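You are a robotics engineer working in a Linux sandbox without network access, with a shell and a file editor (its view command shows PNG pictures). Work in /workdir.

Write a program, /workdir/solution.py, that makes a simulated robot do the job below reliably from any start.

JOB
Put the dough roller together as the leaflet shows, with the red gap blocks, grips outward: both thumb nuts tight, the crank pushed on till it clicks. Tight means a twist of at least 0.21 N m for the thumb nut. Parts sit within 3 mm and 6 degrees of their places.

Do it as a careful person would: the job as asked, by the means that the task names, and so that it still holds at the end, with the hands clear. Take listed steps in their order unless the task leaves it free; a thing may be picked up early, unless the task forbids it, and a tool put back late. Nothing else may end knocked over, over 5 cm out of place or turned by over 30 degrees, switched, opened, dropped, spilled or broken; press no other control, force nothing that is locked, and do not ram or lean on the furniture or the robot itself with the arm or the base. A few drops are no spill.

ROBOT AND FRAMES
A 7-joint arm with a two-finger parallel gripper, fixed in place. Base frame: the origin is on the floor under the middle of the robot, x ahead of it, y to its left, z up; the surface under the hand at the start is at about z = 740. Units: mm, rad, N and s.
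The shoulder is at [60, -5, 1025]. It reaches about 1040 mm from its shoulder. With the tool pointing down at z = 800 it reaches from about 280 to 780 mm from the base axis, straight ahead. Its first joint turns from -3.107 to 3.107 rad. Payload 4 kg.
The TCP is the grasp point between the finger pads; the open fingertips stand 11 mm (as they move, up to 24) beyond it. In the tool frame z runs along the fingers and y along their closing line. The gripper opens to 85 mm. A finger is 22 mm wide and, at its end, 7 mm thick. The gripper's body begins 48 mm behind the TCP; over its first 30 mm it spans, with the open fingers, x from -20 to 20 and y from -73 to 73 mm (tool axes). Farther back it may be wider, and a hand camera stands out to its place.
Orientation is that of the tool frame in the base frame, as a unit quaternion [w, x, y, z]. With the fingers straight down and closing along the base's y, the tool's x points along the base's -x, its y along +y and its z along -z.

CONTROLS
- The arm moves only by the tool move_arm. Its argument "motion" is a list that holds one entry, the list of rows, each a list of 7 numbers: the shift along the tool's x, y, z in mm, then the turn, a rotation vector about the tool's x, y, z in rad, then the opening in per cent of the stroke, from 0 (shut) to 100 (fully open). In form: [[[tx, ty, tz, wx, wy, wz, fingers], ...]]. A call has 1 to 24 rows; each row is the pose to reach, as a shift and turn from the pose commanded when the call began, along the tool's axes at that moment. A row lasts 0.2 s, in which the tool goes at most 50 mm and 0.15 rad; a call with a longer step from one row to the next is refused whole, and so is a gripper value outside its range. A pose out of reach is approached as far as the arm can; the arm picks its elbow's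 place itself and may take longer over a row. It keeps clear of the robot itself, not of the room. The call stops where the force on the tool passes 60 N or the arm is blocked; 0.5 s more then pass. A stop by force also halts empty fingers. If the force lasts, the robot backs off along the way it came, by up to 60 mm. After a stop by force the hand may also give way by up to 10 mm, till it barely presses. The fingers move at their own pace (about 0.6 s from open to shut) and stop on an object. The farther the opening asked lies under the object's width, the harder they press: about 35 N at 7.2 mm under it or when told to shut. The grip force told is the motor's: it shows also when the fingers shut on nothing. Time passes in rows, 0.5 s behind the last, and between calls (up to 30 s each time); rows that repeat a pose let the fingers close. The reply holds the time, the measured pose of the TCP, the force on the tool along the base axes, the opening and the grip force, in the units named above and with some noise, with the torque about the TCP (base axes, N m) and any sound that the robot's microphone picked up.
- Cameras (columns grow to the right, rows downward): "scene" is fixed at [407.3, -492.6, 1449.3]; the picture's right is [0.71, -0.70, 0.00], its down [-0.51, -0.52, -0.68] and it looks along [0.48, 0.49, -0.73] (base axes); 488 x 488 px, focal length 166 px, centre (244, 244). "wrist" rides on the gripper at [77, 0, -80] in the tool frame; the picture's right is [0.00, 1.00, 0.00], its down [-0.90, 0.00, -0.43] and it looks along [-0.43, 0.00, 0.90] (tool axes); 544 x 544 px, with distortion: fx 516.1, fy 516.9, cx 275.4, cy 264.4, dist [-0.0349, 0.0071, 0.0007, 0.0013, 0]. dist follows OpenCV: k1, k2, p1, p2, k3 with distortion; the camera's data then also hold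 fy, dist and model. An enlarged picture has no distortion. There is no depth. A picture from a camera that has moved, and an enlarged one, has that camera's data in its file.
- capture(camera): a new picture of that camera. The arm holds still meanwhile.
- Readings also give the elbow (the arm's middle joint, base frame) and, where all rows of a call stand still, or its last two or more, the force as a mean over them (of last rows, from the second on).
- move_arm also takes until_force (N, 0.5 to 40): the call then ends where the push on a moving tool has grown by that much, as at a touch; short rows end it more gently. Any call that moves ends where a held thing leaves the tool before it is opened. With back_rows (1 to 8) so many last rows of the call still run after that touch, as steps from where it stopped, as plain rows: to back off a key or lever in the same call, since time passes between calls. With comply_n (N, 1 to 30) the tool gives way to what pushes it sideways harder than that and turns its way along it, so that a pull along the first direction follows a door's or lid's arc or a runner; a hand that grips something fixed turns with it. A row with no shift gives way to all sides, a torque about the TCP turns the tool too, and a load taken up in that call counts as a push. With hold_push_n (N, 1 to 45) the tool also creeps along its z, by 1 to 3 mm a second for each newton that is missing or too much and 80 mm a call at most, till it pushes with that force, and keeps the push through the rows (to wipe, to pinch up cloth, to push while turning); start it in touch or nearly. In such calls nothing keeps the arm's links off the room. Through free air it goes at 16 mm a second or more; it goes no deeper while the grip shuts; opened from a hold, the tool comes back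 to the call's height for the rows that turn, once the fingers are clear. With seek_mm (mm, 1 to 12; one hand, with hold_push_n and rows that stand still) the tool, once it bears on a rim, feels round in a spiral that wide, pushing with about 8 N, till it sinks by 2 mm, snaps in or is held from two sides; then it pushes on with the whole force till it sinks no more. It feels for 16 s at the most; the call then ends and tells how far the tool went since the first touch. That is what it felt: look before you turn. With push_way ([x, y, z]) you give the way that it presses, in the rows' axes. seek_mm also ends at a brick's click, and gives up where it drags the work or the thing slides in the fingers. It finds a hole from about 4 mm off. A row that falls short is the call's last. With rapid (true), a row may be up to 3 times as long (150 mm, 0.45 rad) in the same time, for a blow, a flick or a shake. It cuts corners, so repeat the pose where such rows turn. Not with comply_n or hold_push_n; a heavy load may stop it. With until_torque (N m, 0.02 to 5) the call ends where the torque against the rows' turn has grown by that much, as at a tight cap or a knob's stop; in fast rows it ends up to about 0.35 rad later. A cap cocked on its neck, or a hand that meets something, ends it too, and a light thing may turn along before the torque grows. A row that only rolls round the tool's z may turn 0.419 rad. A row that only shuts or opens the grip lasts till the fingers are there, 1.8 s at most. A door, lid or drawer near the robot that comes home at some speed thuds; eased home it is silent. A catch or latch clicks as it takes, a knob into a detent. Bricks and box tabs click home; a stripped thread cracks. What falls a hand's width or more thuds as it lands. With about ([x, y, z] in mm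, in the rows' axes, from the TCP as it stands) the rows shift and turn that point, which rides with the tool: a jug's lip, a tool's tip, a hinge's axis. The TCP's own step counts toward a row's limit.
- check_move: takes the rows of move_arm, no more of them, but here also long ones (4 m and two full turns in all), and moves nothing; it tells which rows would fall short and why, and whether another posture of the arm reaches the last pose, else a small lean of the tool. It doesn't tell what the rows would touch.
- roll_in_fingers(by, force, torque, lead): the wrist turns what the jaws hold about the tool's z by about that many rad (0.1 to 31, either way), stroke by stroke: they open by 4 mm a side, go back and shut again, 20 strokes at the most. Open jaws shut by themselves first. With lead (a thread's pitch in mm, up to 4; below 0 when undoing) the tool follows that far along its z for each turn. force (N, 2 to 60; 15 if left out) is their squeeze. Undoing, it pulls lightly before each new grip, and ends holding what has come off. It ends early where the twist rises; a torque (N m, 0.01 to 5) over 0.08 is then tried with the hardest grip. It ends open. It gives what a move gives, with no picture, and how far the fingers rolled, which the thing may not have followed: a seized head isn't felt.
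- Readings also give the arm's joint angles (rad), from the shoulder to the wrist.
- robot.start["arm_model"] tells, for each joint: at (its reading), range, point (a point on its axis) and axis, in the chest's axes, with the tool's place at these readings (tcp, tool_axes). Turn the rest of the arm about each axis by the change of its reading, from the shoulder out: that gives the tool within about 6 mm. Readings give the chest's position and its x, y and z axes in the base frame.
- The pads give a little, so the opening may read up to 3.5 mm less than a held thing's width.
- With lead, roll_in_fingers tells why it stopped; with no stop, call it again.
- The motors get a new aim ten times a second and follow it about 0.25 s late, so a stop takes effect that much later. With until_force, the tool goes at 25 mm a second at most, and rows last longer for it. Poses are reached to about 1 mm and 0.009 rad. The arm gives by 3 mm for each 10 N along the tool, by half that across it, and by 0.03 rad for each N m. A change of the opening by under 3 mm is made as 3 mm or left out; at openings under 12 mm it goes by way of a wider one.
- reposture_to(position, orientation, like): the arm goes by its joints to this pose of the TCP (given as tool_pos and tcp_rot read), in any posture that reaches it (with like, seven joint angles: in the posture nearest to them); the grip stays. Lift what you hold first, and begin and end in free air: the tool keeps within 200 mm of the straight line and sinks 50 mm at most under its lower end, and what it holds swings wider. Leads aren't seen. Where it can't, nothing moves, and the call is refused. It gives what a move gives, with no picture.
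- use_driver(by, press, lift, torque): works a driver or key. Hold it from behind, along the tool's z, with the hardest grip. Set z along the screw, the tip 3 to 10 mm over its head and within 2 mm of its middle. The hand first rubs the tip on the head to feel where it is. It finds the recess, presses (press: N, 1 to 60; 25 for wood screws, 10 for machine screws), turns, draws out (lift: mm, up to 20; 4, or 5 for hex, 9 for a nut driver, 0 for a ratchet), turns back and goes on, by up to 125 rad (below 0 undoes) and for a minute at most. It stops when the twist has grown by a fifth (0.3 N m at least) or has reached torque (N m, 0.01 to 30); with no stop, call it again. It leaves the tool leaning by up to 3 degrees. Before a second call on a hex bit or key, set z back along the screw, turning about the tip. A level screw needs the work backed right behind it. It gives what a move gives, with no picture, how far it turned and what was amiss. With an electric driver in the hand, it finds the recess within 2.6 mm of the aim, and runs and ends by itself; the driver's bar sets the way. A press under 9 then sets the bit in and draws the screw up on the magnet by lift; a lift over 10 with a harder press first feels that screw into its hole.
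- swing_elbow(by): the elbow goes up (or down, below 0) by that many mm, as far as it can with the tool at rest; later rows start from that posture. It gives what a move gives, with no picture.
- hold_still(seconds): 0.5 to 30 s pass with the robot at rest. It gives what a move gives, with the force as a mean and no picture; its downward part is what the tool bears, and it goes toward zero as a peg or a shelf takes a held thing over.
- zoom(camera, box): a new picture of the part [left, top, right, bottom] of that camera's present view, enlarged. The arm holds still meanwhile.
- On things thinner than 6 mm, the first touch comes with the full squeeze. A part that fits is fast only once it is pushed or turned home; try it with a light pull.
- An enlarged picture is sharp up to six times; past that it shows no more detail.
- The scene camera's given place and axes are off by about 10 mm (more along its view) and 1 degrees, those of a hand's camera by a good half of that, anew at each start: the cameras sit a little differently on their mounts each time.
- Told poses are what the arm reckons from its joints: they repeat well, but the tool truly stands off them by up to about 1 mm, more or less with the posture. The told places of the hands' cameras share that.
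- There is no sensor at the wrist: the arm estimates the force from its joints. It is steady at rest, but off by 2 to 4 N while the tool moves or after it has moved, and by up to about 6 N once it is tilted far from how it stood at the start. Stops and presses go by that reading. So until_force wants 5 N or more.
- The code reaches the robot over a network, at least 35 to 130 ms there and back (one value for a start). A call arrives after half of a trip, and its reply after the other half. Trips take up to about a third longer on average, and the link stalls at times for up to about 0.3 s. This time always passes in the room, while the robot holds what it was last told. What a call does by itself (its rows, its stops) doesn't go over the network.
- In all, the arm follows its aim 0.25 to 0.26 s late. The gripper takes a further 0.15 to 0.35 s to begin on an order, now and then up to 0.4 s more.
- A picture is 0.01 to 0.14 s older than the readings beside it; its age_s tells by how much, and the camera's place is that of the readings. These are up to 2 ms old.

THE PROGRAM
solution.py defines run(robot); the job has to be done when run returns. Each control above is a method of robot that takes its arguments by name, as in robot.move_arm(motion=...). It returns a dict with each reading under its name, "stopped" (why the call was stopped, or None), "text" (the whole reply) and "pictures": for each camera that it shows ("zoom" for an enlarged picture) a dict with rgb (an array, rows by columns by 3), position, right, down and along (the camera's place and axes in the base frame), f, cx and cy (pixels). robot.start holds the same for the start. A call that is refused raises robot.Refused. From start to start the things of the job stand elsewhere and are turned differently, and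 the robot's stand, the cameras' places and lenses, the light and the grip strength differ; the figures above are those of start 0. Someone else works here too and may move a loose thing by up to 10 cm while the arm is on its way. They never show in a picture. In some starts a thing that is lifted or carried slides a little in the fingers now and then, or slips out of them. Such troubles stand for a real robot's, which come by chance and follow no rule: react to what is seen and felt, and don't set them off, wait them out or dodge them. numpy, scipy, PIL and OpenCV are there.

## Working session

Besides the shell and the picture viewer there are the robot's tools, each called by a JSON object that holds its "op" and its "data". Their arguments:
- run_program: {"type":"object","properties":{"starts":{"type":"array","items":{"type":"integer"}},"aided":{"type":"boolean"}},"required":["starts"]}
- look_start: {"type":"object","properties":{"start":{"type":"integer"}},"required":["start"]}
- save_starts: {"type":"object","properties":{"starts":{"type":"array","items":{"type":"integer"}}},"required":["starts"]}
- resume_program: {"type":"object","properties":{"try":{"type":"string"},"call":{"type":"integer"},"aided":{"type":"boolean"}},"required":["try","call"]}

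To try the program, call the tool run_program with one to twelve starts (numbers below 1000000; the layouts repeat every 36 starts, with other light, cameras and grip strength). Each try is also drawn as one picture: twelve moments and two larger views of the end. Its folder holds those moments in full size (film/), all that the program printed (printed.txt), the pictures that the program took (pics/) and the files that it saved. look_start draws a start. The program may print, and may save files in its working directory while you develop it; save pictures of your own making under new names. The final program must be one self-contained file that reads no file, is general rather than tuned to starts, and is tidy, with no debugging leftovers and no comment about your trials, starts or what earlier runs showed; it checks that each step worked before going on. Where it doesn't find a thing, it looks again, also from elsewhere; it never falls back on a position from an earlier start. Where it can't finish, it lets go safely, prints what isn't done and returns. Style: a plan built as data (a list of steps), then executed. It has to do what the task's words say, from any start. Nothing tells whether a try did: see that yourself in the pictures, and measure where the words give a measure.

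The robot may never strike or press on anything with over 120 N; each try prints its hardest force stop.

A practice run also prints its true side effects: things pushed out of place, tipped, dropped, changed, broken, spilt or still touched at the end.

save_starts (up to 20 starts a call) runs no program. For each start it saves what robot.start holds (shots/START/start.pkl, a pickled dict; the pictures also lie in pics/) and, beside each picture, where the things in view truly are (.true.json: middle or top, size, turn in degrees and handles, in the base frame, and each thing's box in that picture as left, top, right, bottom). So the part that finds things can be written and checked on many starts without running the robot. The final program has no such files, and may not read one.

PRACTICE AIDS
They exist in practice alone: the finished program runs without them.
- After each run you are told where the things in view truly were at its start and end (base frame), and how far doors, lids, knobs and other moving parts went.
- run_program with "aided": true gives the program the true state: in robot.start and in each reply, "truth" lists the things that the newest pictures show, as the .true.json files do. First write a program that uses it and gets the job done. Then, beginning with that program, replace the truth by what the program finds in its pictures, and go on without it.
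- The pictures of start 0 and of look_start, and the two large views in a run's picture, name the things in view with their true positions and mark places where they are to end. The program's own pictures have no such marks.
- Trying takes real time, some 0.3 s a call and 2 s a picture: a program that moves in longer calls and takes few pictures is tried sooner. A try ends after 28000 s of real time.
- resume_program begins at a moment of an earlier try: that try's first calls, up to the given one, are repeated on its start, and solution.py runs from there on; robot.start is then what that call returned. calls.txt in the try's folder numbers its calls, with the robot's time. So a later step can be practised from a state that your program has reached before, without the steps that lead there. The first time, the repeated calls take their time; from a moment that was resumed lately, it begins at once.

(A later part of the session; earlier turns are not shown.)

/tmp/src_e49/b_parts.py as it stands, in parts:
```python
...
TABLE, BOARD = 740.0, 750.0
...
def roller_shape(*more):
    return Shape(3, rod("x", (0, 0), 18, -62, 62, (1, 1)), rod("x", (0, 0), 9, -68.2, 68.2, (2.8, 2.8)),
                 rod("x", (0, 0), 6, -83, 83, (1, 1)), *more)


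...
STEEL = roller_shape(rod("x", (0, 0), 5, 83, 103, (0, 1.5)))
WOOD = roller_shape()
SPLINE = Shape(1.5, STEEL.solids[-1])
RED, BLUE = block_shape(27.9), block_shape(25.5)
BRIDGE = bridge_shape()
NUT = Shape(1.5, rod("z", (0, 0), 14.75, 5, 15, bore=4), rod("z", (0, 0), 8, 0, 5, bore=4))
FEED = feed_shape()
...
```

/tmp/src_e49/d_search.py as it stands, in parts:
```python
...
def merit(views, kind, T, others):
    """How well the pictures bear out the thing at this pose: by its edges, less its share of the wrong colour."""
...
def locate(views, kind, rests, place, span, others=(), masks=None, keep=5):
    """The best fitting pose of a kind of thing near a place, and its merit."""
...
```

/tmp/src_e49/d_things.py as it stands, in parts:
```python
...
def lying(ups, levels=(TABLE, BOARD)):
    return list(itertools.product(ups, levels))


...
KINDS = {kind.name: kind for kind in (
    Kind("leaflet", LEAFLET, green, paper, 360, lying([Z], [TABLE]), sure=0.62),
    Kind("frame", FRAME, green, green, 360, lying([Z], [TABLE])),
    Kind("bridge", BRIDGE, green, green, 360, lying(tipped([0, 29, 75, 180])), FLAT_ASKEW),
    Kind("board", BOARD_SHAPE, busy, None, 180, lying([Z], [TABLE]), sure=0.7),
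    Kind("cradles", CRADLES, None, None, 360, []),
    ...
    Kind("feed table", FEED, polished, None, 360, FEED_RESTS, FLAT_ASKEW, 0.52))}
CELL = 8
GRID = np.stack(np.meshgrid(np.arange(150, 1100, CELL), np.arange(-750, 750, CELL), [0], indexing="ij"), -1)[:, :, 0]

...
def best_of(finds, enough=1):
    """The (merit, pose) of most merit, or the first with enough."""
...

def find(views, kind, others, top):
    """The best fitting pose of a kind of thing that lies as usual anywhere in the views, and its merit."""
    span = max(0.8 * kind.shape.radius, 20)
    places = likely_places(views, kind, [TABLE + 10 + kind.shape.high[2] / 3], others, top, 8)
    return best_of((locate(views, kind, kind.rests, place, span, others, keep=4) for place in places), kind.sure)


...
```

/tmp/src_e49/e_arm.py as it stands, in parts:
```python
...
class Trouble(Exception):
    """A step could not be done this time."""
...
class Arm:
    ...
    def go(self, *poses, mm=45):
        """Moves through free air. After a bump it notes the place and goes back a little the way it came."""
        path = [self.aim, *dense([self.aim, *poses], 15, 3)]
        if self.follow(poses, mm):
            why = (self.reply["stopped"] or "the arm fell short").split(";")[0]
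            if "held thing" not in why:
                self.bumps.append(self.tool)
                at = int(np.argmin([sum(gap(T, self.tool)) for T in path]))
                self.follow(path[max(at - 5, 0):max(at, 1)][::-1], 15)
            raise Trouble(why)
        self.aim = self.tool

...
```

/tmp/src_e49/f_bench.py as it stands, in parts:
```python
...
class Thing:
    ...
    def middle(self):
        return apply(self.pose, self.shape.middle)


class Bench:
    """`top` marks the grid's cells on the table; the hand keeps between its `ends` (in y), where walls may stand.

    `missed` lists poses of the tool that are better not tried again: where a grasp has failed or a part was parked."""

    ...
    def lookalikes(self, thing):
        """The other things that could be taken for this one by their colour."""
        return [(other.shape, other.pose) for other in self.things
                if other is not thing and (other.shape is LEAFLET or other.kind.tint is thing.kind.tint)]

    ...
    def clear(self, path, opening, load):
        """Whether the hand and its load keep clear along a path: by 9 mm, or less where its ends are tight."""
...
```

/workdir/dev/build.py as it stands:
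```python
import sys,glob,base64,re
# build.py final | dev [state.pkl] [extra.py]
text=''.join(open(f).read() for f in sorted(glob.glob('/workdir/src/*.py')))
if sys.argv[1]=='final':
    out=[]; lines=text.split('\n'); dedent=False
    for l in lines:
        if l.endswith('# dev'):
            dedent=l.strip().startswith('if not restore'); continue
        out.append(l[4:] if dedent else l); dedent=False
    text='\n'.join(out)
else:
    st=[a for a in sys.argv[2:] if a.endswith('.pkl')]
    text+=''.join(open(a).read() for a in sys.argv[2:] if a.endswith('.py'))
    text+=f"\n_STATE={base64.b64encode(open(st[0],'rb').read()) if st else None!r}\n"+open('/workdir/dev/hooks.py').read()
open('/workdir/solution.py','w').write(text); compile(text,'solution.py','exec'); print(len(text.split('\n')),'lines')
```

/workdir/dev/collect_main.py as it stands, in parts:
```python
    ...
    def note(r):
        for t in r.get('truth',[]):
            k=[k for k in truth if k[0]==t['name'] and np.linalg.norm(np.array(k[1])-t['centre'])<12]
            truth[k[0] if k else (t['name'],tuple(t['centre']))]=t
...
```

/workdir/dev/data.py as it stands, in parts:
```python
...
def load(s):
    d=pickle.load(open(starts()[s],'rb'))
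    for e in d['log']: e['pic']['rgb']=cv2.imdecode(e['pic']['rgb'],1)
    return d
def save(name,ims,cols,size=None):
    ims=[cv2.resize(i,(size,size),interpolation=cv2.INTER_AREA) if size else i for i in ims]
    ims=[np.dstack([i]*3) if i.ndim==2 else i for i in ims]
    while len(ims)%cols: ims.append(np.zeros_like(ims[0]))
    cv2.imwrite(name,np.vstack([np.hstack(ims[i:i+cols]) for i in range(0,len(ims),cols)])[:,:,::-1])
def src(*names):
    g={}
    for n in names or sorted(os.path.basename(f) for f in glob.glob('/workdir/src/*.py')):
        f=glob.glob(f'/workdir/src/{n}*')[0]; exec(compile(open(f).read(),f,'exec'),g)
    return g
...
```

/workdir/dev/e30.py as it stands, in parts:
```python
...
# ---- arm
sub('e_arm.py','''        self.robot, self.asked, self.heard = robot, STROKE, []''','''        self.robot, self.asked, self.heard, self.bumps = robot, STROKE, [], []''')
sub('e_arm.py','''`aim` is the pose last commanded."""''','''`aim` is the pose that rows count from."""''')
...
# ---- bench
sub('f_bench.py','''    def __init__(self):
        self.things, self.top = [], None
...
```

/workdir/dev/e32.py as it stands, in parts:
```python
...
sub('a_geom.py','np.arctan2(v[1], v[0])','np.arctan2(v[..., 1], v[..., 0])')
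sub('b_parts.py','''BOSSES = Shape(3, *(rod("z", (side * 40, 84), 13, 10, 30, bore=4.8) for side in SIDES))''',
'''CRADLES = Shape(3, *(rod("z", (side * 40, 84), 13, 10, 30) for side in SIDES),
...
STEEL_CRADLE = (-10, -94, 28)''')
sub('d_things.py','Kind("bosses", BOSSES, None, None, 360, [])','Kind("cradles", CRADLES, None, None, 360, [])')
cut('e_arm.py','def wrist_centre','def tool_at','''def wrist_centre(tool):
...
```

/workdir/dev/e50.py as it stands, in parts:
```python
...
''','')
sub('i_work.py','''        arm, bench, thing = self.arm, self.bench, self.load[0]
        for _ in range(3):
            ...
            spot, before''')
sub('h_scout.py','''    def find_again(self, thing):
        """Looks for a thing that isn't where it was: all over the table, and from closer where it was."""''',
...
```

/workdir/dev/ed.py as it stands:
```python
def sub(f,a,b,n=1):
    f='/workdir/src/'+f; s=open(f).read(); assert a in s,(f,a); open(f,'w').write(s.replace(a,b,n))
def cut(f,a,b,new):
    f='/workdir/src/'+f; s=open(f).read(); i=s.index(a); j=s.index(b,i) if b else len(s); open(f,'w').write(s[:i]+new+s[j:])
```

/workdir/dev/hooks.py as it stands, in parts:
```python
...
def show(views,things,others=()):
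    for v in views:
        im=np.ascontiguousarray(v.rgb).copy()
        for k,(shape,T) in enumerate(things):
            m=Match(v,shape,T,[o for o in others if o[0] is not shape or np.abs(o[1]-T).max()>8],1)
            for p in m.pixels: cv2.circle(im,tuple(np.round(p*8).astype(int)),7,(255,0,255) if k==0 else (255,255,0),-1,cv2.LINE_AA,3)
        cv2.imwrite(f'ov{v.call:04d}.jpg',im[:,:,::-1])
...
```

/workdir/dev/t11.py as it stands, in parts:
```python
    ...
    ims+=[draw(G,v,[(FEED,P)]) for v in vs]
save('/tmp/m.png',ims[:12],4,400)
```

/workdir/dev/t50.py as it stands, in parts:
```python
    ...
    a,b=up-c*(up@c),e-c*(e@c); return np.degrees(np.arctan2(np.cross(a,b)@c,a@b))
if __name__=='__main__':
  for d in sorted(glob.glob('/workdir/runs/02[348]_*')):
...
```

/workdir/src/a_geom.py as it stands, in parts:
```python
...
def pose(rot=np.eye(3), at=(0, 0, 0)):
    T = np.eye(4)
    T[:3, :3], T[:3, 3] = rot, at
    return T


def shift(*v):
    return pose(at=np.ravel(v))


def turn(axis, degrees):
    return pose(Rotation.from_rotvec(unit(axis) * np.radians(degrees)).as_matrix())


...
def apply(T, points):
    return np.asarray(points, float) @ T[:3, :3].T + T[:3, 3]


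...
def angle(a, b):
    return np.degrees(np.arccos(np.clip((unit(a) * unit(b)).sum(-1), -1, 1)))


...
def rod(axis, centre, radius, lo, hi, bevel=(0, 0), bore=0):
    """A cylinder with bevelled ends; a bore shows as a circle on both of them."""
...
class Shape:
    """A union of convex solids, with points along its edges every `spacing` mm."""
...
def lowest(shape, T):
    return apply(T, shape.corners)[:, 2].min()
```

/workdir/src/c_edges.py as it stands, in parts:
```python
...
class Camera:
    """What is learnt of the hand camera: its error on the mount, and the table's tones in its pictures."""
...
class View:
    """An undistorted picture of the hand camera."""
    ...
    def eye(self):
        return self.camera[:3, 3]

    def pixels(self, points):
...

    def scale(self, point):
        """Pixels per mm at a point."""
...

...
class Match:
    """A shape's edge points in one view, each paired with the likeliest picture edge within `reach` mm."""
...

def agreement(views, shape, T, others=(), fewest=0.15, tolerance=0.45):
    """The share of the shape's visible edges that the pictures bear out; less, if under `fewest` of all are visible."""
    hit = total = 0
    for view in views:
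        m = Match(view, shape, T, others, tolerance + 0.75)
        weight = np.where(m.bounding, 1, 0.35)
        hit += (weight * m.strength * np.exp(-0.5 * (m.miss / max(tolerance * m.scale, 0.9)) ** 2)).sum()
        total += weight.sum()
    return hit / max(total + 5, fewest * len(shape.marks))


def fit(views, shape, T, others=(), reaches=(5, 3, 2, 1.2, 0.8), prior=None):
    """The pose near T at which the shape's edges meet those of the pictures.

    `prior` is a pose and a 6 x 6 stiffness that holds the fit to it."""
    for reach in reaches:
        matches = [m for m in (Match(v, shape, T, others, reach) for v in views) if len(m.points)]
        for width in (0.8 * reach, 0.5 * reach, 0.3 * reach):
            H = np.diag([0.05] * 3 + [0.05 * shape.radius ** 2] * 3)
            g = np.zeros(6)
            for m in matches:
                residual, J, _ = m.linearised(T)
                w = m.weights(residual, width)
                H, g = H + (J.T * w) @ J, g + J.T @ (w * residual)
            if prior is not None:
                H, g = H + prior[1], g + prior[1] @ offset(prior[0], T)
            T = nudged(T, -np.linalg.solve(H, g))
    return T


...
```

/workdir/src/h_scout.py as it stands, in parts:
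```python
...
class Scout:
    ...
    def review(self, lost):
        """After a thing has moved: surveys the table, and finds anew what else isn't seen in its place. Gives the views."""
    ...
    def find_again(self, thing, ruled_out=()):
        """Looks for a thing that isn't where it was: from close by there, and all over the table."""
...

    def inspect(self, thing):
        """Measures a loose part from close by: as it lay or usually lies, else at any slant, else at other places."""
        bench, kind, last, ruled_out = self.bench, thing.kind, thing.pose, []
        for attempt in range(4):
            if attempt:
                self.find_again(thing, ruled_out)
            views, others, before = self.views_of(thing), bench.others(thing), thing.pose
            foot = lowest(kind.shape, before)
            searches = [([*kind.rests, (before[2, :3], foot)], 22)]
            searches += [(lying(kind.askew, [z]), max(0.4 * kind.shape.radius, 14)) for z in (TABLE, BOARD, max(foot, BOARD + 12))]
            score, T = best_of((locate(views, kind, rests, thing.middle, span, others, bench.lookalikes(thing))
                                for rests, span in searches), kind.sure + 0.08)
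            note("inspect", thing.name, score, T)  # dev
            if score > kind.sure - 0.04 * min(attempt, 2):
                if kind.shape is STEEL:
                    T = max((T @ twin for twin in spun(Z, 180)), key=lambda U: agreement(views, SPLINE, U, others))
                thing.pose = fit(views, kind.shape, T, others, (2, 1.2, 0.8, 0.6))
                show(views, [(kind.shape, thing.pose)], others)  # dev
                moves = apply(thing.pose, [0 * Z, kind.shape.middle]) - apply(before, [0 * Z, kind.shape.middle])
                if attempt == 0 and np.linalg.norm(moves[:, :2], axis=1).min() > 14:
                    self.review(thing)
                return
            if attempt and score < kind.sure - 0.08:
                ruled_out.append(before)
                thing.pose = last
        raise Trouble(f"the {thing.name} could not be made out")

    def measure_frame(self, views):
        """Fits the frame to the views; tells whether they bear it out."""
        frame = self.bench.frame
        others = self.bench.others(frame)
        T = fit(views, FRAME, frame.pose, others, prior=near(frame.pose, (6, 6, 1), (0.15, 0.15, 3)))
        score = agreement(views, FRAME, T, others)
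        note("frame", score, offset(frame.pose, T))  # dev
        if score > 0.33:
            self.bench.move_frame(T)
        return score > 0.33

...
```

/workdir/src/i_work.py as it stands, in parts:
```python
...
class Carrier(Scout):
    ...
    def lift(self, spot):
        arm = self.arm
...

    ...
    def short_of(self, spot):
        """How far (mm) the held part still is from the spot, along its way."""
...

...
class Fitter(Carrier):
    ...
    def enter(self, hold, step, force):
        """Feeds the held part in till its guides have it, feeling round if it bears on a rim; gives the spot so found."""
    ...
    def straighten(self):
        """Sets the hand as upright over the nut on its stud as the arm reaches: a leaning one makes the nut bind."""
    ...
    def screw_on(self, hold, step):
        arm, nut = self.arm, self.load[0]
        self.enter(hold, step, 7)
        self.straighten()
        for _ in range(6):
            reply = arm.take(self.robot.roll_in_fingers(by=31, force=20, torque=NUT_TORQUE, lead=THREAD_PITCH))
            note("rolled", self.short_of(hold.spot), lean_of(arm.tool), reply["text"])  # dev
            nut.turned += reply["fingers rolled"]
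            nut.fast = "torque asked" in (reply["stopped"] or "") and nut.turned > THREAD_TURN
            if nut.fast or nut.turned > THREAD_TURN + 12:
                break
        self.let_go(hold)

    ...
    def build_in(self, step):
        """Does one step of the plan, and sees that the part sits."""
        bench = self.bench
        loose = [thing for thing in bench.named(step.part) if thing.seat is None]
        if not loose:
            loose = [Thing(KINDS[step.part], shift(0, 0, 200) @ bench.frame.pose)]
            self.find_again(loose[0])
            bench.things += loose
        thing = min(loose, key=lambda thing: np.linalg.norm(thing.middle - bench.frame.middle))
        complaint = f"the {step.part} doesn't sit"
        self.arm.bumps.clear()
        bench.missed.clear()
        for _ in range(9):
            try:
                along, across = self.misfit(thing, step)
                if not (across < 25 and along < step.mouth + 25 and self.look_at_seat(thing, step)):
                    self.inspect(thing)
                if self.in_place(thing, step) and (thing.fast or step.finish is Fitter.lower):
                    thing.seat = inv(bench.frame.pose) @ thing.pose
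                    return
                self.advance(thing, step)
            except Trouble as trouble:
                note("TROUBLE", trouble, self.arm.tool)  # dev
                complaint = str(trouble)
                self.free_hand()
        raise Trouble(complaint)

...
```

```bash
cd /workdir && cat dev/data.py | head -60; cat dev/dims.py | head -60; cat dev/hv.py | head -40
```

```text
import pickle,glob,sys,os
os.environ['OMP_NUM_THREADS']='1'
import numpy as np, cv2
def starts():
    out={}
    for f in sorted(glob.glob('/workdir/runs/01[1-3]_start*/data.pkl')): out[int(f.split('start')[1].split('/')[0])]=f
    return out
def load(s):
    d=pickle.load(open(starts()[s],'rb'))
    for e in d['log']: e['pic']['rgb']=cv2.imdecode(e['pic']['rgb'],1)
    return d
def save(name,ims,cols,size=None):
    ims=[cv2.resize(i,(size,size),interpolation=cv2.INTER_AREA) if size else i for i in ims]
    ims=[np.dstack([i]*3) if i.ndim==2 else i for i in ims]
    while len(ims)%cols: ims.append(np.zeros_like(ims[0]))
    cv2.imwrite(name,np.vstack([np.hstack(ims[i:i+cols]) for i in range(0,len(ims),cols)])[:,:,::-1])
def src(*names):
    g={}
    for n in names or sorted(os.path.basename(f) for f in glob.glob('/workdir/src/*.py')):
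        f=glob.glob(f'/workdir/src/{n}*')[0]; exec(compile(open(f).read(),f,'exec'),g)
    return g
def draw(G,view,things,scale=1,others=(),own=False,im=None):
    im=cv2.resize(np.ascontiguousarray(view.rgb),None,fx=scale,fy=scale,interpolation=cv2.INTER_CUBIC) if im is None else im
    for shape,T in things:
        m=G['Match'](view,shape,T,others,1,own)
        for p,b in zip(m.pixels,m.bounding):
            p=(p+0.5)*scale-0.5
            cv2.circle(im,tuple(np.round(p*8).astype(int)),8,(255,0,255) if b else (0,255,255),-1,cv2.LINE_AA,3)
    return im
def run_views(G,run):
    d=glob.glob(f'/workdir/runs/{run}*')[0]; L=pickle.load(open(d+'/views.pkl','rb'))
    for e in L: e['pic']['rgb']=cv2.imdecode(e['pic']['rgb'],1)
    cam=G['Camera'](L[0]['pic'],L[0]['tool']); st=sorted(glob.glob(d+'/state*.pkl'))
    if st:
        s=pickle.load(open(st[0],'rb')); cam.mount[:]=s['mount']; cam.table[:]=s['table']; cam.on_tool,cam.f,cam.centre,cam.size=s['cam']
    return {e['call']:G['View'](e['pic'],cam,e['tool'],e['opening']) for e in L},cam,[pickle.load(open(f,'rb')) for f in st]
import sys; sys.path.insert(0,'/workdir/dev')
exec(open('/workdir/src/a_geom.py').read()); exec(open('/workdir/src/c_edges.py').read())
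import pickle
def draw(view,things,col=(255,0,255),scale=1,others=()):
    im=cv2.resize(np.ascontiguousarray(view.rgb),None,fx=scale,fy=scale,interpolation=cv2.INTER_CUBIC)
    for shape,T in things:
        m=Match(view,shape,T,others,1)
        for p,b in zip(m.pixels,m.bounding):
            p=(p+0.5)*scale-0.5
            cv2.circle(im,tuple(np.round(p*8).astype(int)),8,col if b else (0,255,255),-1,cv2.LINE_AA,3)
    return im
def save(name,ims,cols):
    ims=list(ims)
    while len(ims)%cols: ims.append(np.zeros_like(ims[0]))
    cv2.imwrite(name,np.vstack([np.hstack(ims[i:i+cols]) for i in range(0,len(ims),cols)])[:,:,::-1])
def fitdims(views,make,P,T,free,mount=None,reaches=(6,4,3,2,1.5,1,1,.7,.7),tprior=None,verbose=True,reg=0.3):
    P=dict(P); P0=dict(P)
    for reach in reaches:
        S=make(**P); 
        ms=[Match(v,S,T,(),reach) for v in views]; ms=[m for m in ms if len(m.points)]
        Js=[]
        S2={k:make(**{**P,k:P[k]+1e-3}) for k in free}
        for m in ms:
            eye=apply(inv(T),m.view.eye); cols=[]
            for k in free:
                p2=S2[k].outline(eye)[0]
                from scipy.spatial import cKDTree
                d,i=cKDTree(p2).query(m.points)
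                dp=np.where(d[:,None]<0.01,(p2[i]-m.points)/1e-3,0)
                cols.append(dp@T[:3,:3].T)
            Js.append(cols)
        n=12+len(free); x=np.zeros(n)
        rows=[]
        for m,cols in zip(ms,Js):
            r,J,Jc=m.linearised(T)
            Jp=np.array([(J[:,:3]*c).sum(1) for c in cols]).reshape(len(free),len(r)).T
            rows.append((m,r,np.c_[J,Jc if mount is not None else 0*Jc,Jp]))
        for width in (0.8,0.5,0.3):
            H=np.diag([.01]*3+[10]*3+[.01]*3+[100]*3+[reg]*len(free)); g=np.zeros(n)
            g[12:]=reg*np.array([P[k]-P0[k] for k in free])
            if tprior is not None: H[:6,:6]+=tprior[1]; g[:6]+=tprior[1]@offset(tprior[0],T)
            for m,r,J in rows:
                w=m.weights(r+J@x,width*reach); H+=(J.T*w)@J; g+=J.T@(w*r)
            x=-np.linalg.solve(H,g)
        T=nudged(T,x[:6])
        if mount is not None: mount[:]=mount@nudged(np.eye(4),x[6:12])
        for k,d in zip(free,x[12:]): P[k]+=d
    if verbose:
        print({k:round(float(v),2) for k,v in P.items()}); print('at',T[:3,3].round(2),Rotation.from_matrix(T[:3,:3]).as_euler('ZYX',True).round(2),'agree',[round(agreement([v],make(**P),T),2) for v in views])
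        if mount is not None: print('mount',mount[:3,3].round(2),np.degrees(rotvec(mount)).round(3))
    return P,T
def frame(bx=95,by=67.5,bz=10,xi=66,xo=78,y0=13.5,sw=7,sz=50,top=122,hw=28,fw=38,fz=50,ch=3,ch2=3,sx=72,sy=18,sr=4,st=146,kx=40,ky=-40,kr=9,kz=26,kb=5.5):
    s=[box(-bx,bx,-by,by,0,bz)]
    for sg in (-1,1):
        lo,hi=sorted((sg*xi,sg*xo))
        s.append(prism([(y0-fw,bz),(y0+fw,bz),(y0+hw,sz),(y0-hw,sz)],'x',lo,hi))
        for a,b in ((y0-hw,y0-sw),(y0+sw,y0+hw)):
            s.append(prism([(a,sz),(b,sz),(b,top-ch2),(b-ch,top),(a+ch,top),(a,top-ch2)],'x',lo,hi))
        s.append(rod('z',(sg*sx,y0-sg*sy),sr,top,st,(0,1)))
        s.append(rod('z',(sg*kx,ky),kr,bz,kz,bore=kb))
import sys; sys.path.insert(0,'/workdir/dev')
from data import *
G=src(); globals().update(G)
def view_of(e):
    v=e['view']; pic={**v['pic'],'rgb':cv2.imdecode(v['pic']['rgb'],1)}
    cam=Camera(pic,v['tool']); cam.mount[:]=e['mount']; cam.table[:]=e['table']
    return View(pic,cam,v['tool'],v['opening'])
def others_of(e): return [(KINDS[n].shape,T) for n,T in e['others']]
def cases(f='feed'): return pickle.load(open(f'/workdir/dev/hand_{f}.pkl','rb'))
```

```bash
cd /workdir && cat > dev/t81.py <<'EOF'
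# collect the views of every successful inspect of every part (compact), for offline tests
import sys,re; sys.path.insert(0,'/workdir/dev')
from data import *
out=[]
for d in sorted(glob.glob('/workdir/runs/0*')):
    run=d.split('/')[-1]
    if int(run[:3]) not in (21,22,23,24,28,30,31,35) or not os.path.exists(d+'/views.pkl'): continue
    try: L=pickle.load(open(d+'/views.pkl','rb'))
    except Exception as e: continue
    st=sorted(glob.glob(d+'/state*.pkl'))
    if not st: continue
    S=[(int(f[-8:-4]),pickle.load(open(f,'rb'))) for f in st]
    for l in open(d+'/log.txt'):
        m=re.match(r' *(\d+) .* inspect (thumb nut) ([\d.]+) <(\S+) (\S+) (\S+) yaw(\S+) tilt(\d+)>',l)
        if not m: continue
        call=int(m[1]); s=[x for c,x in S if c<=call][-1]
        vs=[e for e in L if e['call']<=call][-2:]
        out.append(dict(run=run,call=call,score=float(m[3]),at=np.array([float(m[k]) for k in (4,5,6)]),tilt=int(m[8]),views=vs,mount=s['mount'],table=s['table'],things=s['things']))
print(len(out))
keep=[e for i,e in enumerate(out) if e['tilt']>6 or e['score']<0.7 or i%5==0 or not (739<e['at'][2]<752)]
print(len(keep)); pickle.dump(keep,open('/tmp/nuts.pkl','wb'))
for e in out:
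    if e['tilt']>6 or e['score']<0.7 or min(abs(e['at'][2]-740),abs(e['at'][2]-750))>1.8: print(e['run'],e['call'],e['score'],e['at'],e['tilt'])
EOF
python dev/t81.py
```

```text
175
61
022_start84 218 0.63 [808.4  94.3 740.6] 2
023_start97 268 0.83 [681.2 184.7 752. ] 1
024_start102 207 0.79 [652.1 182.9 752.4] 1
024_start102 243 0.79 [693.7 293.  752.2] 0
024_start89 339 0.88 [654.7 231.3 752.3] 0
024_start91 215 0.81 [712.1  73.2 742.4] 2
028_start103 242 0.64 [699.5  94.3 740.4] 1
028_start103 282 0.83 [749.5 234.3 752.3] 0
028_start107 319 0.86 [764.7 124.4 745.1] 40
028_start107 382 0.63 [771.6 180.2 741.1] 3
028_start111 321 0.05 [409.7 336.8 763.5] 92
030_start114 428 0.65 [772.  175.2 739.1] 1
031_start131 455 0.01 [449.5 269.9 753.4] 80
031_start131 534 0.05 [501.7 242.1 756.3] 44
031_start152 292 0.59 [825.1  64.9 740.3] 0
031_start152 323 0.89 [438.3 354.5 741.9] 0
031_start176 287 0.74 [747.7 119.7 746.9] 44
031_start177 395 0.49 [645.9  65.5 748. ] 44
031_start179 363 0.87 [764.1 124.  744.9] 40
031_start179 397 0.66 [437.7 330.6 739.7] 1
031_start179 443 0.64 [770.4 180.6 740.9] 4
035_start211 601 0.06 [745.8 130.3 753.1] 91
035_start212 289 0.76 [747.5 120.2 746.7] 44
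035_start215 369 0.8 [764.9 123.8 745.5] 40
035_start215 393 0.48 [725.  148.1 748.3] 44
035_start215 448 0.34 [710.5  64.9 753.6] 91
035_start215 501 0.76 [722.8  67.4 755.7] 179
035_start215 546 0.85 [431.5 333.6 755.6] 90
035_start215 580 0.82 [442. 295. 736.] 0
```

```bash
cd /workdir && cat > dev/t82.py <<'EOF'
import sys; sys.path.insert(0,'/workdir/dev')
from data import *
G=src(); globals().update(G)
C=pickle.load(open('/tmp/nuts.pkl','rb'))
def views_of(e):
    out=[]
    for v in e['views']:
        pic={**v['pic'],'rgb':cv2.imdecode(v['pic']['rgb'],1)}
        cam=Camera(pic,v['tool']); cam.mount[:]=e['mount']; cam.table[:]=e['table']
        out.append(View(pic,cam,v['tool'],v['opening']))
    return out
def crop(v,im,p,r=26):
    c=v.pixels(p); h=r*v.scale(p); M=np.array([[150/h,0,150-c[0]*150/h],[0,150/h,150-c[1]*150/h]])
    return cv2.warpAffine(im,M,(300,300),flags=cv2.INTER_CUBIC)
if __name__=='__main__':
    ims=[]
    for e in C:
        if (e['run'],e['call']) in [('035_start215',369),('035_start215',393),('035_start215',448),('035_start215',501),('035_start215',546),('035_start215',580),('031_start177',395),('031_start152',292),('028_start107',382),('024_start102',207),('035_start212',289),('031_start179',397)]:
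            for v in views_of(e):
                im=crop(v,v.rgb,e['at']+5*Z); cv2.putText(im,f"{e['run'][9:]} {e['call']} t{e['tilt']}",(3,14),0,0.5,(255,0,255)); ims.append(im)
    save('/tmp/m.png',ims,6)
EOF
python dev/t82.py
```

```text
(no output)
```

View /tmp/m.png

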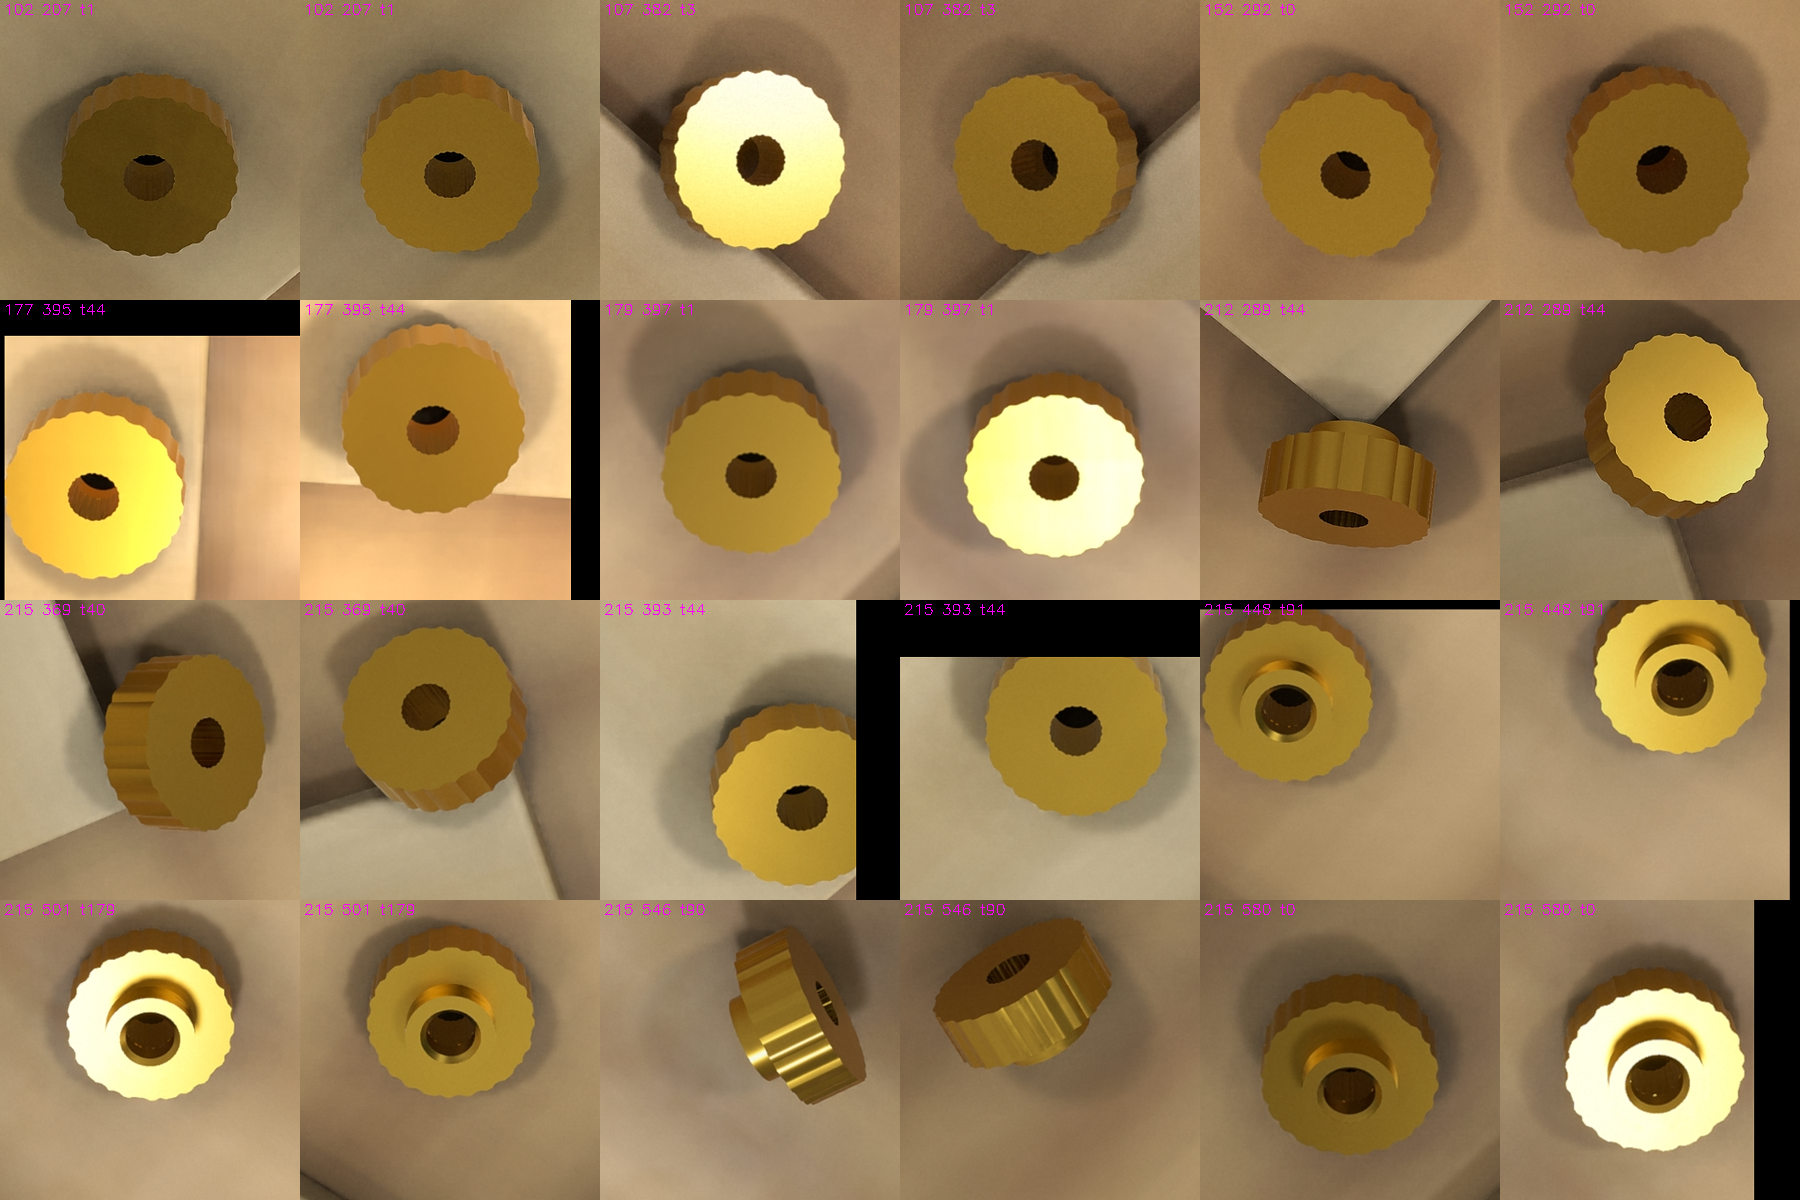

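```bash
cd /workdir && cat > dev/t83.py <<'EOF'
import sys; sys.path.insert(0,'/workdir/dev')
from t82 import *
kind=KINDS['thumb nut']; FLIP=shift(0,0,20)@turn(X,180)
def nut(b,r=8,h=0): return Shape(1.5, rod("z", (0, 0), 14.75, 5, 15, bore=4), rod("z", (0, 0), r, h, 5, bore=b))
N2=nut(5.3)
for e in C:
    if e['score']<0.3: continue
    vs=views_of(e); others=[(KINDS[n].shape,T) for n,T,q in e['things'] if n!='thumb nut']
    s,T=locate(vs,kind._replace(shape=N2),kind.rests,e['at']+5*Z,22,others,[])
    h=[agreement(vs,N2,U,others,9)*9*len(N2.marks) for U in (T,T@FLIP)]
    print(e['run'],e['call'],'old',e['score'],e['tilt'],'new %.2f'%s,round(angle(T[:3,2],Z)),'z %.1f'%lowest(N2,T),'hits %.1f flipped %.1f'%tuple(h), '<<<' if h[1]>h[0]-3 else '')
    if (e['run'],e['call']) in (('035_start215',501),('035_start215',580)):
        U=T if angle(T[:3,2],Z)>90 else T@FLIP
        for b in (4.5,5,5.3,5.6): print('   bore',b,[round(agreement(vs,nut(b,r),fit(vs,nut(b,r),U)),2) for r in (7.5,8,8.5)])
EOF
python dev/t83.py
```

```text
021_start72 232 old 0.89 0 new 0.89 0 z 740.5 hits 129.9 flipped 124.9 
021_start86 262 old 0.86 1 new 0.86 0 z 749.1 hits 125.1 flipped 132.0 <<<
022_start78 239 old 0.75 0 new 0.76 0 z 749.8 hits 109.7 flipped 112.1 <<<
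022_start84 218 old 0.63 2 new 0.62 1 z 740.5 hits 88.5 flipped 94.0 <<<
022_start86 251 old 0.85 0 new 0.85 0 z 749.4 hits 125.0 flipped 131.9 <<<
023_start130 343 old 0.86 2 new 0.87 0 z 749.8 hits 124.5 flipped 133.8 <<<
023_start95 208 old 0.86 0 new 0.86 0 z 750.1 hits 124.1 flipped 128.3 <<<
023_start97 268 old 0.83 1 new 0.84 0 z 751.9 hits 120.6 flipped 123.2 <<<
023_start97 304 old 0.88 0 new 0.88 0 z 740.7 hits 126.4 flipped 129.0 <<<
024_start101 573 old 0.87 2 new 0.87 0 z 740.9 hits 124.4 flipped 121.2 
024_start102 207 old 0.79 1 new 0.79 0 z 752.5 hits 114.0 flipped 128.6 <<<
024_start102 243 old 0.79 0 new 0.79 0 z 752.2 hits 114.1 flipped 124.0 <<<
024_start89 283 old 0.81 1 new 0.82 0 z 741.2 hits 116.9 flipped 121.1 <<<
024_start89 339 old 0.88 0 new 0.89 0 z 752.3 hits 127.1 flipped 126.8 <<<
024_start91 277 old 0.8 0 new 0.80 1 z 739.8 hits 115.2 flipped 122.2 <<<
024_start98 467 old 0.87 0 new 0.87 0 z 741.3 hits 124.7 flipped 123.8 <<<
024_start99 329 old 0.77 0 new 0.77 0 z 740.1 hits 110.9 flipped 111.2 <<<
028_start103 242 old 0.64 1 new 0.65 0 z 740.3 hits 94.2 flipped 96.1 <<<
028_start103 282 old 0.83 0 new 0.83 0 z 752.3 hits 120.8 flipped 121.6 <<<
028_start106 295 old 0.87 0 new 0.87 0 z 740.3 hits 125.6 flipped 124.1 <<<
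028_start107 319 old 0.86 40 new 0.84 41 z 739.5 hits 122.0 flipped 137.3 <<<
028_start107 382 old 0.63 3 new 0.63 3 z 740.8 hits 84.7 flipped 88.1 <<<
028_start120 207 old 0.79 0 new 0.79 0 z 740.0 hits 111.4 flipped 110.0 <<<
028_start120 233 old 0.74 0 new 0.74 0 z 738.7 hits 106.2 flipped 105.5 <<<
028_start123 212 old 0.81 0 new 0.81 0 z 750.0 hits 117.1 flipped 124.2 <<<
028_start133 324 old 0.86 1 new 0.85 1 z 739.5 hits 124.1 flipped 125.2 <<<
030_start108 337 old 0.81 1 new 0.81 1 z 741.4 hits 116.6 flipped 115.1 <<<
030_start113 371 old 0.85 0 new 0.85 0 z 749.5 hits 122.3 flipped 128.3 <<<
030_start114 428 old 0.65 1 new 0.65 0 z 739.1 hits 93.2 flipped 93.0 <<<
030_start118 292 old 0.87 0 new 0.87 0 z 740.1 hits 123.7 flipped 135.2 <<<
030_start137 389 old 0.87 0 new 0.87 0 z 739.5 hits 125.5 flipped 138.0 <<<
031_start131 509 old 0.76 0 new 0.77 1 z 740.8 hits 111.8 flipped 114.7 <<<
031_start152 292 old 0.59 0 new 0.59 0 z 740.5 hits 84.1 flipped 95.0 <<<
031_start152 367 old 0.86 0 new 0.87 0 z 751.5 hits 123.9 flipped 128.9 <<<
031_start160 369 old 0.88 1 new 0.88 1 z 738.8 hits 126.0 flipped 132.1 <<<
031_start166 367 old 0.74 3 new 0.74 0 z 740.3 hits 106.9 flipped 105.9 <<<
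031_start172 287 old 0.86 0 new 0.86 0 z 749.3 hits 123.5 flipped 129.4 <<<
031_start176 287 old 0.74 44 new 0.74 44 z 740.2 hits 117.0 flipped 101.7 
031_start176 321 old 0.82 1 new 0.82 1 z 740.4 hits 119.4 flipped 118.6 <<<
031_start177 395 old 0.49 44 new 0.86 0 z 750.2 hits 121.0 flipped 117.4 
031_start177 441 old 0.8 0 new 0.80 0 z 750.7 hits 114.7 flipped 113.1 <<<
031_start179 363 old 0.87 40 new 0.85 41 z 739.3 hits 124.4 flipped 119.6 
031_start179 397 old 0.66 1 new 0.66 0 z 739.5 hits 96.5 flipped 94.0 <<<
031_start179 443 old 0.64 4 new 0.61 2 z 740.6 hits 73.9 flipped 72.2 <<<
031_start179 475 old 0.87 1 new 0.87 1 z 739.9 hits 125.7 flipped 120.8 
035_start192 369 old 0.86 0 new 0.86 0 z 750.3 hits 124.7 flipped 136.4 <<<
035_start203 297 old 0.85 0 new 0.86 0 z 750.3 hits 122.8 flipped 123.6 <<<
035_start208 291 old 0.85 0 new 0.85 0 z 750.0 hits 123.7 flipped 135.0 <<<
035_start211 574 old 0.8 0 new 0.80 0 z 751.1 hits 114.9 flipped 123.2 <<<
035_start212 289 old 0.76 44 new 0.76 44 z 740.0 hits 119.1 flipped 102.0 
035_start212 373 old 0.81 0 new 0.82 1 z 740.9 hits 117.6 flipped 119.2 <<<
035_start215 369 old 0.8 40 new 0.78 42 z 739.6 hits 112.9 flipped 115.4 <<<
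035_start215 393 old 0.48 44 new 0.84 0 z 751.2 hits 92.4 flipped 89.4 
035_start215 448 old 0.34 91 new 0.75 0 z 736.5 hits 104.3 flipped 141.5 <<<
035_start215 501 old 0.76 179 new 0.76 180 z 740.8 hits 160.3 flipped 117.5 
   bore 4.5 [np.float64(0.73), np.float64(0.74), np.float64(0.7)]
   bore 5 [np.float64(0.73), np.float64(0.75), np.float64(0.71)]
   bore 5.3 [np.float64(0.74), np.float64(0.75), np.float64(0.71)]
   bore 5.6 [np.float64(0.72), np.float64(0.74), np.float64(0.71)]
035_start215 546 old 0.85 90 new 0.84 90 z 740.8 hits 140.7 flipped 106.2 
035_start215 580 old 0.82 0 new 0.80 0 z 736.0 hits 115.4 flipped 152.7 <<<
   bore 4.5 [np.float64(0.73), np.float64(0.73), np.float64(0.69)]
   bore 5 [np.float64(0.73), np.float64(0.74), np.float64(0.7)]
   bore 5.3 [np.float64(0.73), np.float64(0.74), np.float64(0.7)]
   bore 5.6 [np.float64(0.72), np.float64(0.73), np.float64(0.69)]
```

```bash
cd /workdir && cat > dev/e51.py <<'EOF'
import sys; sys.path.insert(0,'/workdir/dev')
from ed import *
sub('b_parts.py','rod("z", (0, 0), 8, 0, 5, bore=4))','rod("z", (0, 0), 8, 0, 5, bore=5.2))')
sub('b_parts.py','SPLINE = Shape(1.5, STEEL.solids[-1])\n','')
cut('c_edges.py','def agreement(','def fit(','''def edge_count(views, shape, T, others, tolerance=0.45):
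    """How many of the shape's edge points the pictures bear out, and how many of them should be visible."""
    hit = total = 0
    for view in views:
        m = Match(view, shape, T, others, tolerance + 0.75)
        weight = np.where(m.bounding, 1, 0.35)
        hit += (weight * m.strength * np.exp(-0.5 * (m.miss / max(tolerance * m.scale, 0.9)) ** 2)).sum()
        total += weight.sum()
    return hit, total


def agreement(views, shape, T, others=(), fewest=0.15, tolerance=0.45):
    """The share of the shape's visible edges that the pictures bear out; less, if under `fewest` of all are visible."""
    hit, total = edge_count(views, shape, T, others, tolerance)
    return hit / max(total + 5, fewest * len(shape.marks))


''')
EOF
python dev/e51.py && cat > dev/t84.py <<'EOF'
import sys; sys.path.insert(0,'/workdir/dev')
from t82 import *
kind=KINDS['thumb nut']; FLIP=shift(0,0,20)@turn(X,180); HUB=Shape(1.5,NUT.solids[1]); DISC=Shape(1.5,NUT.solids[0])
for e in C:
    if e['score']<0.3: continue
    vs=views_of(e); others=[(KINDS[n].shape,T) for n,T,q in e['things'] if n!='thumb nut']
    s,T=locate(vs,kind,kind.rests,e['at']+5*Z,22,others,[])
    h=[edge_count(vs,NUT,U,others) for U in (T,T@FLIP)]
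    d=np.subtract(h[1],h[0])
    print(e['run'][1:3],e['run'][9:],e['call'],round(angle(T[:3,2],Z)),'more hits %.0f of %.0f'%tuple(d),'margin %.1f'%(d@(1,-0.42)), '<<<' if d@(1,-0.42)>-4 else '')
EOF
python dev/t84.py | column -c 200
```

```text
bash: column: command not found
Exception ignored on flushing sys.stdout:
BrokenPipeError: [Errno 32] Broken pipe
```

```bash
cd /workdir && python dev/t84.py | paste - - 
```

```text
21 72 232 0 more hits -5 of 67 margin -33.2 	21 86 262 0 more hits 7 of 68 margin -21.3 
22 78 239 0 more hits 2 of 67 margin -25.8 	22 84 218 1 more hits 6 of 68 margin -22.9 
22 86 251 0 more hits 7 of 67 margin -21.2 	23 130 343 0 more hits 9 of 67 margin -18.7 
23 95 208 0 more hits 4 of 67 margin -23.8 	23 97 268 0 more hits 3 of 68 margin -25.8 
23 97 304 0 more hits 3 of 68 margin -25.7 	24 101 573 0 more hits -3 of 65 margin -30.7 
24 102 207 0 more hits 15 of 65 margin -12.5 	24 102 243 0 more hits 10 of 66 margin -17.3 
24 89 283 0 more hits 4 of 67 margin -23.6 	24 89 339 0 more hits -0 of 65 margin -27.9 
24 91 277 1 more hits 7 of 66 margin -20.5 	24 98 467 0 more hits -0 of 66 margin -28.2 
24 99 329 0 more hits 0 of 68 margin -28.0 	28 103 242 0 more hits 2 of 68 margin -26.4 
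28 103 282 0 more hits 1 of 67 margin -27.0 	28 106 295 0 more hits -2 of 68 margin -30.0 
28 107 319 41 more hits 15 of 67 margin -13.2 	28 107 382 3 more hits 3 of 65 margin -24.1 
28 120 207 0 more hits -2 of 65 margin -28.9 	28 120 233 0 more hits -0 of 68 margin -28.8 
28 123 212 0 more hits 7 of 68 margin -21.2 	28 133 324 1 more hits 1 of 65 margin -26.3 
30 108 337 1 more hits -1 of 68 margin -29.9 	30 113 371 0 more hits 6 of 68 margin -22.4 
30 114 428 0 more hits 0 of 65 margin -27.3 	30 118 292 0 more hits 11 of 66 margin -16.5 
30 137 389 0 more hits 12 of 67 margin -15.5 	31 131 509 1 more hits 3 of 68 margin -25.5 
31 152 292 0 more hits 11 of 66 margin -16.8 	31 152 367 0 more hits 5 of 68 margin -23.4 
31 160 369 1 more hits 6 of 67 margin -22.1 	31 166 367 0 more hits -1 of 66 margin -28.9 
31 172 287 0 more hits 6 of 66 margin -21.9 	31 176 287 44 more hits -15 of 48 margin -35.5 
31 176 321 1 more hits -1 of 65 margin -28.3 	31 177 395 0 more hits -4 of 68 margin -32.2 
31 177 441 0 more hits -2 of 67 margin -29.8 	31 179 363 41 more hits -5 of 67 margin -33.1 
31 179 397 0 more hits -3 of 68 margin -31.1 	31 179 443 2 more hits -2 of 65 margin -29.0 
31 179 475 1 more hits -5 of 68 margin -33.2 	35 192 369 0 more hits 12 of 67 margin -16.5 
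35 203 297 0 more hits 1 of 66 margin -27.0 	35 208 291 0 more hits 11 of 68 margin -17.4 
35 211 574 0 more hits 8 of 66 margin -19.6 	35 212 289 44 more hits -17 of 48 margin -37.3 
35 212 373 1 more hits 1 of 66 margin -26.4 	35 215 369 42 more hits 3 of 68 margin -26.0 
35 215 393 0 more hits -3 of 66 margin -30.7 	35 215 448 0 more hits 37 of 67 margin 9.1 <<<
35 215 501 180 more hits -42 of -66 margin -14.5 	35 215 546 90 more hits -34 of 22 margin -43.8 
35 215 580 0 more hits 37 of 68 margin 8.9 <<<	
```

```bash
cd /workdir && cat > dev/e52.py <<'EOF'
import sys; sys.path.insert(0,'/workdir/dev')
from ed import *
sub('b_parts.py','WOOD = roller_shape()\n','WOOD = roller_shape()\nSPLINE = Shape(1.5, STEEL.solids[-1])\n')
sub('d_things.py','''CELL = 8
''','''# for things that look much the same the other way round: the turn that reverses them, and the shape that tells
REVERSALS = {STEEL: (turn(Z, 180), SPLINE), NUT: (shift(0, 0, 20) @ turn(X, 180), NUT)}
CELL = 8
''')
sub('d_things.py','''def find(views, kind, others, top):''','''def right_way_round(views, shape, T, others):
    """The pose or its reverse, whichever has more edges that are borne out against those that are not."""
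    reversal, telltale = REVERSALS.get(shape, (np.eye(4), shape))
    return max((T, T @ reversal), key=lambda U: np.dot(edge_count(views, telltale, U, others), (1, -0.38)))


def find(views, kind, others, top):''')
cut('h_scout.py','    def inspect(self, thing):','    def measure_frame(','''    def measure(self, thing):
        """Fits a loose part to views from close by: as it lay or usually lies, else at any slant. Gives the merit."""
        bench, kind = self.bench, thing.kind
        views, others, foot = self.views_of(thing), bench.others(thing), lowest(kind.shape, thing.pose)
        searches = [([*kind.rests, (thing.pose[2, :3], foot)], 22)]
        searches += [(lying(kind.askew, [z]), max(0.4 * kind.shape.radius, 14)) for z in (TABLE, BOARD, max(foot, BOARD + 12))]
        score, T = best_of((locate(views, kind, rests, thing.middle, span, others, bench.lookalikes(thing))
                            for rests, span in searches), kind.sure + 0.08)
        if score > 0.3:
            thing.pose = fit(views, kind.shape, right_way_round(views, kind.shape, T, others), others, (2, 1.2, 0.8, 0.6))
            show(views, [(kind.shape, thing.pose)], others)  # dev
        note("inspect", thing.name, score, thing.pose)  # dev
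        return score

    def inspect(self, thing):
        """Measures a loose part, anew if it was off the middle of the views, and looks for it if it isn't there."""
        sure, last, ruled_out = thing.kind.sure, thing.pose, []
        for attempt in range(4):
            if attempt:
                self.find_again(thing, ruled_out)
            before = thing.pose
            score = self.measure(thing)
            if thing.moved_from(before) > 10:
                score = self.measure(thing)
            if score > sure - 0.04 * min(attempt, 2):
                if attempt == 0 and thing.moved_from(last) > 14:
                    self.review(thing)
                return
            if attempt and score < sure - 0.08:
                ruled_out.append(before)
            thing.pose = last
        raise Trouble(f"the {thing.name} could not be made out")

''')
sub('f_bench.py','''        return apply(self.pose, self.shape.middle)
''','''        return apply(self.pose, self.shape.middle)

    def moved_from(self, T):
        """How far (mm) it lies from an earlier pose, across the table; turning it round in place doesn't count."""
        points = [0 * Z, self.shape.middle]
        return np.linalg.norm((apply(self.pose, points) - apply(T, points))[:, :2], axis=1).min()
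''')
sub('i_work.py','''        self.enter(hold, step, 7)
        self.straighten()
''','''        spot = self.enter(hold, step, 7)
        if not nut.turned and self.short_of(spot) < 0:
            self.lift(spot)
            raise Trouble(f"the {step.part} meets no thread")
        self.straighten()
''')
sub('e_arm.py','''.split(";")[0]
''','''.split(";")[0].split(": ")[-1]
''')
sub('i_work.py','''        complaint = f"the {step.part} doesn't sit"
        self.arm.bumps.clear()
        bench.missed.clear()
        for _ in range(9):
            try:
''','''        self.arm.bumps.clear()
        bench.missed.clear()
        for _ in range(12):
            complaint = f"the {step.part} doesn't sit"
            try:
''')
EOF
python dev/e52.py && grep -h "stopped" runs/03[015]*/replies.txt | grep -o "stopped: [^|]*" | sed 's/[0-9.-]\+/N/g' | sort | uniq -c | sort -rn | head -20
```

```text
     68 stopped: the twist at the wrist rose to the torque asked for
      1 stopped: the grip shut on nothing
```

```bash
cd /workdir && sed -n 564,576p runs/035_start215/calls.txt | cut -c1-150; python - <<'EOF'
import pickle,numpy as np
s=pickle.load(open('/workdir/runs/035_start215/state0362.pkl','rb'))
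k=min((i for i,t in enumerate(s['things']) if t[0]=='thumb nut'),key=lambda i:np.linalg.norm(s['things'][i][1][:2,3]-(765,124)))
T=s['things'][k][1].copy(); T[:3,3]=(432,312,756); s['things'][k]=('thumb nut',T,None)
pickle.dump(s,open('/tmp/s215.pkl','wb'))
EOF
python dev/build.py dev /tmp/s215.pkl
```

```text
564 688.5 s move_arm
565 689.9 s move_arm
566 690.1 s check_move
567 691.0 s move_arm
568 692.9 s move_arm
569 694.3 s move_arm
570 696.5 s move_arm
571 698.3 s move_arm
572 698.5 s check_move
573 699.9 s move_arm
574 701.1 s move_arm
575 701.2 s zoom
576 701.4 s check_move
2215 lines
```

{"op": "resume_program", "data": {"try": "035_start215", "call": 571}}

```text
start 215: the program ran to its end; ended at 1651 s after 530 calls; force stops 0; side effects: none; picture: runs/036_start215/film.png
truly, at the start (base frame, mm): dough roller frame middle [581.0, -74.0, 813.0], turned -87.0 degrees; steel roller middle [714.0, -340.0, 768.0], turned 0.0 degrees; wooden roller middle [639.0, -350.0, 768.0], turned 0.0 degrees; feed table middle [443.0, -419.0, 762.0], turned 126.0 degrees; red gap block middle [670.0, 164.0, 764.0], turned -173.0 degrees; red gap block middle [576.0, 78.0, 750.0], turned 171.0 degrees; top bridge middle [522.0, 230.0, 765.0], turned 90.0 degrees; thumb nut middle [770.0, 124.0, 752.0], turned 88.0 degrees; thumb nut middle [771.0, 180.0, 749.0], turned 112.0 degrees; roller crank middle [605.0, 233.0, 761.0], turned 180.0 degrees; dough roller leaflet middle [362.0, -76.0, 873.0], turned 91.0 degrees; roller board middle [620.0, -340.0, 755.0], turned 90.0 degrees
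truly, at the end (base frame, mm): dough roller frame middle [581.0, -74.0, 813.0], turned -87.0 degrees; steel roller middle [599.0, -82.0, 800.0], turned -177.0 degrees; wooden roller middle [599.0, -72.0, 840.0], turned 3.0 degrees; feed table middle [546.0, -75.0, 793.0], turned -87.0 degrees; red gap block middle [602.0, -154.0, 820.0], turned -87.0 degrees; top bridge middle [599.0, -73.0, 861.0], turned -87.0 degrees; thumb nut middle [615.0, 3.0, 877.0], turned 134.0 degrees; thumb nut middle [582.0, -149.0, 877.0], turned 129.0 degrees; roller crank middle [605.0, -191.0, 781.0], turned 3.0 degrees; roller board middle [620.0, -340.0, 755.0], turned 90.0 degrees; dough roller leaflet middle [362.0, -76.0, 873.0], turned 91.0 degrees
```

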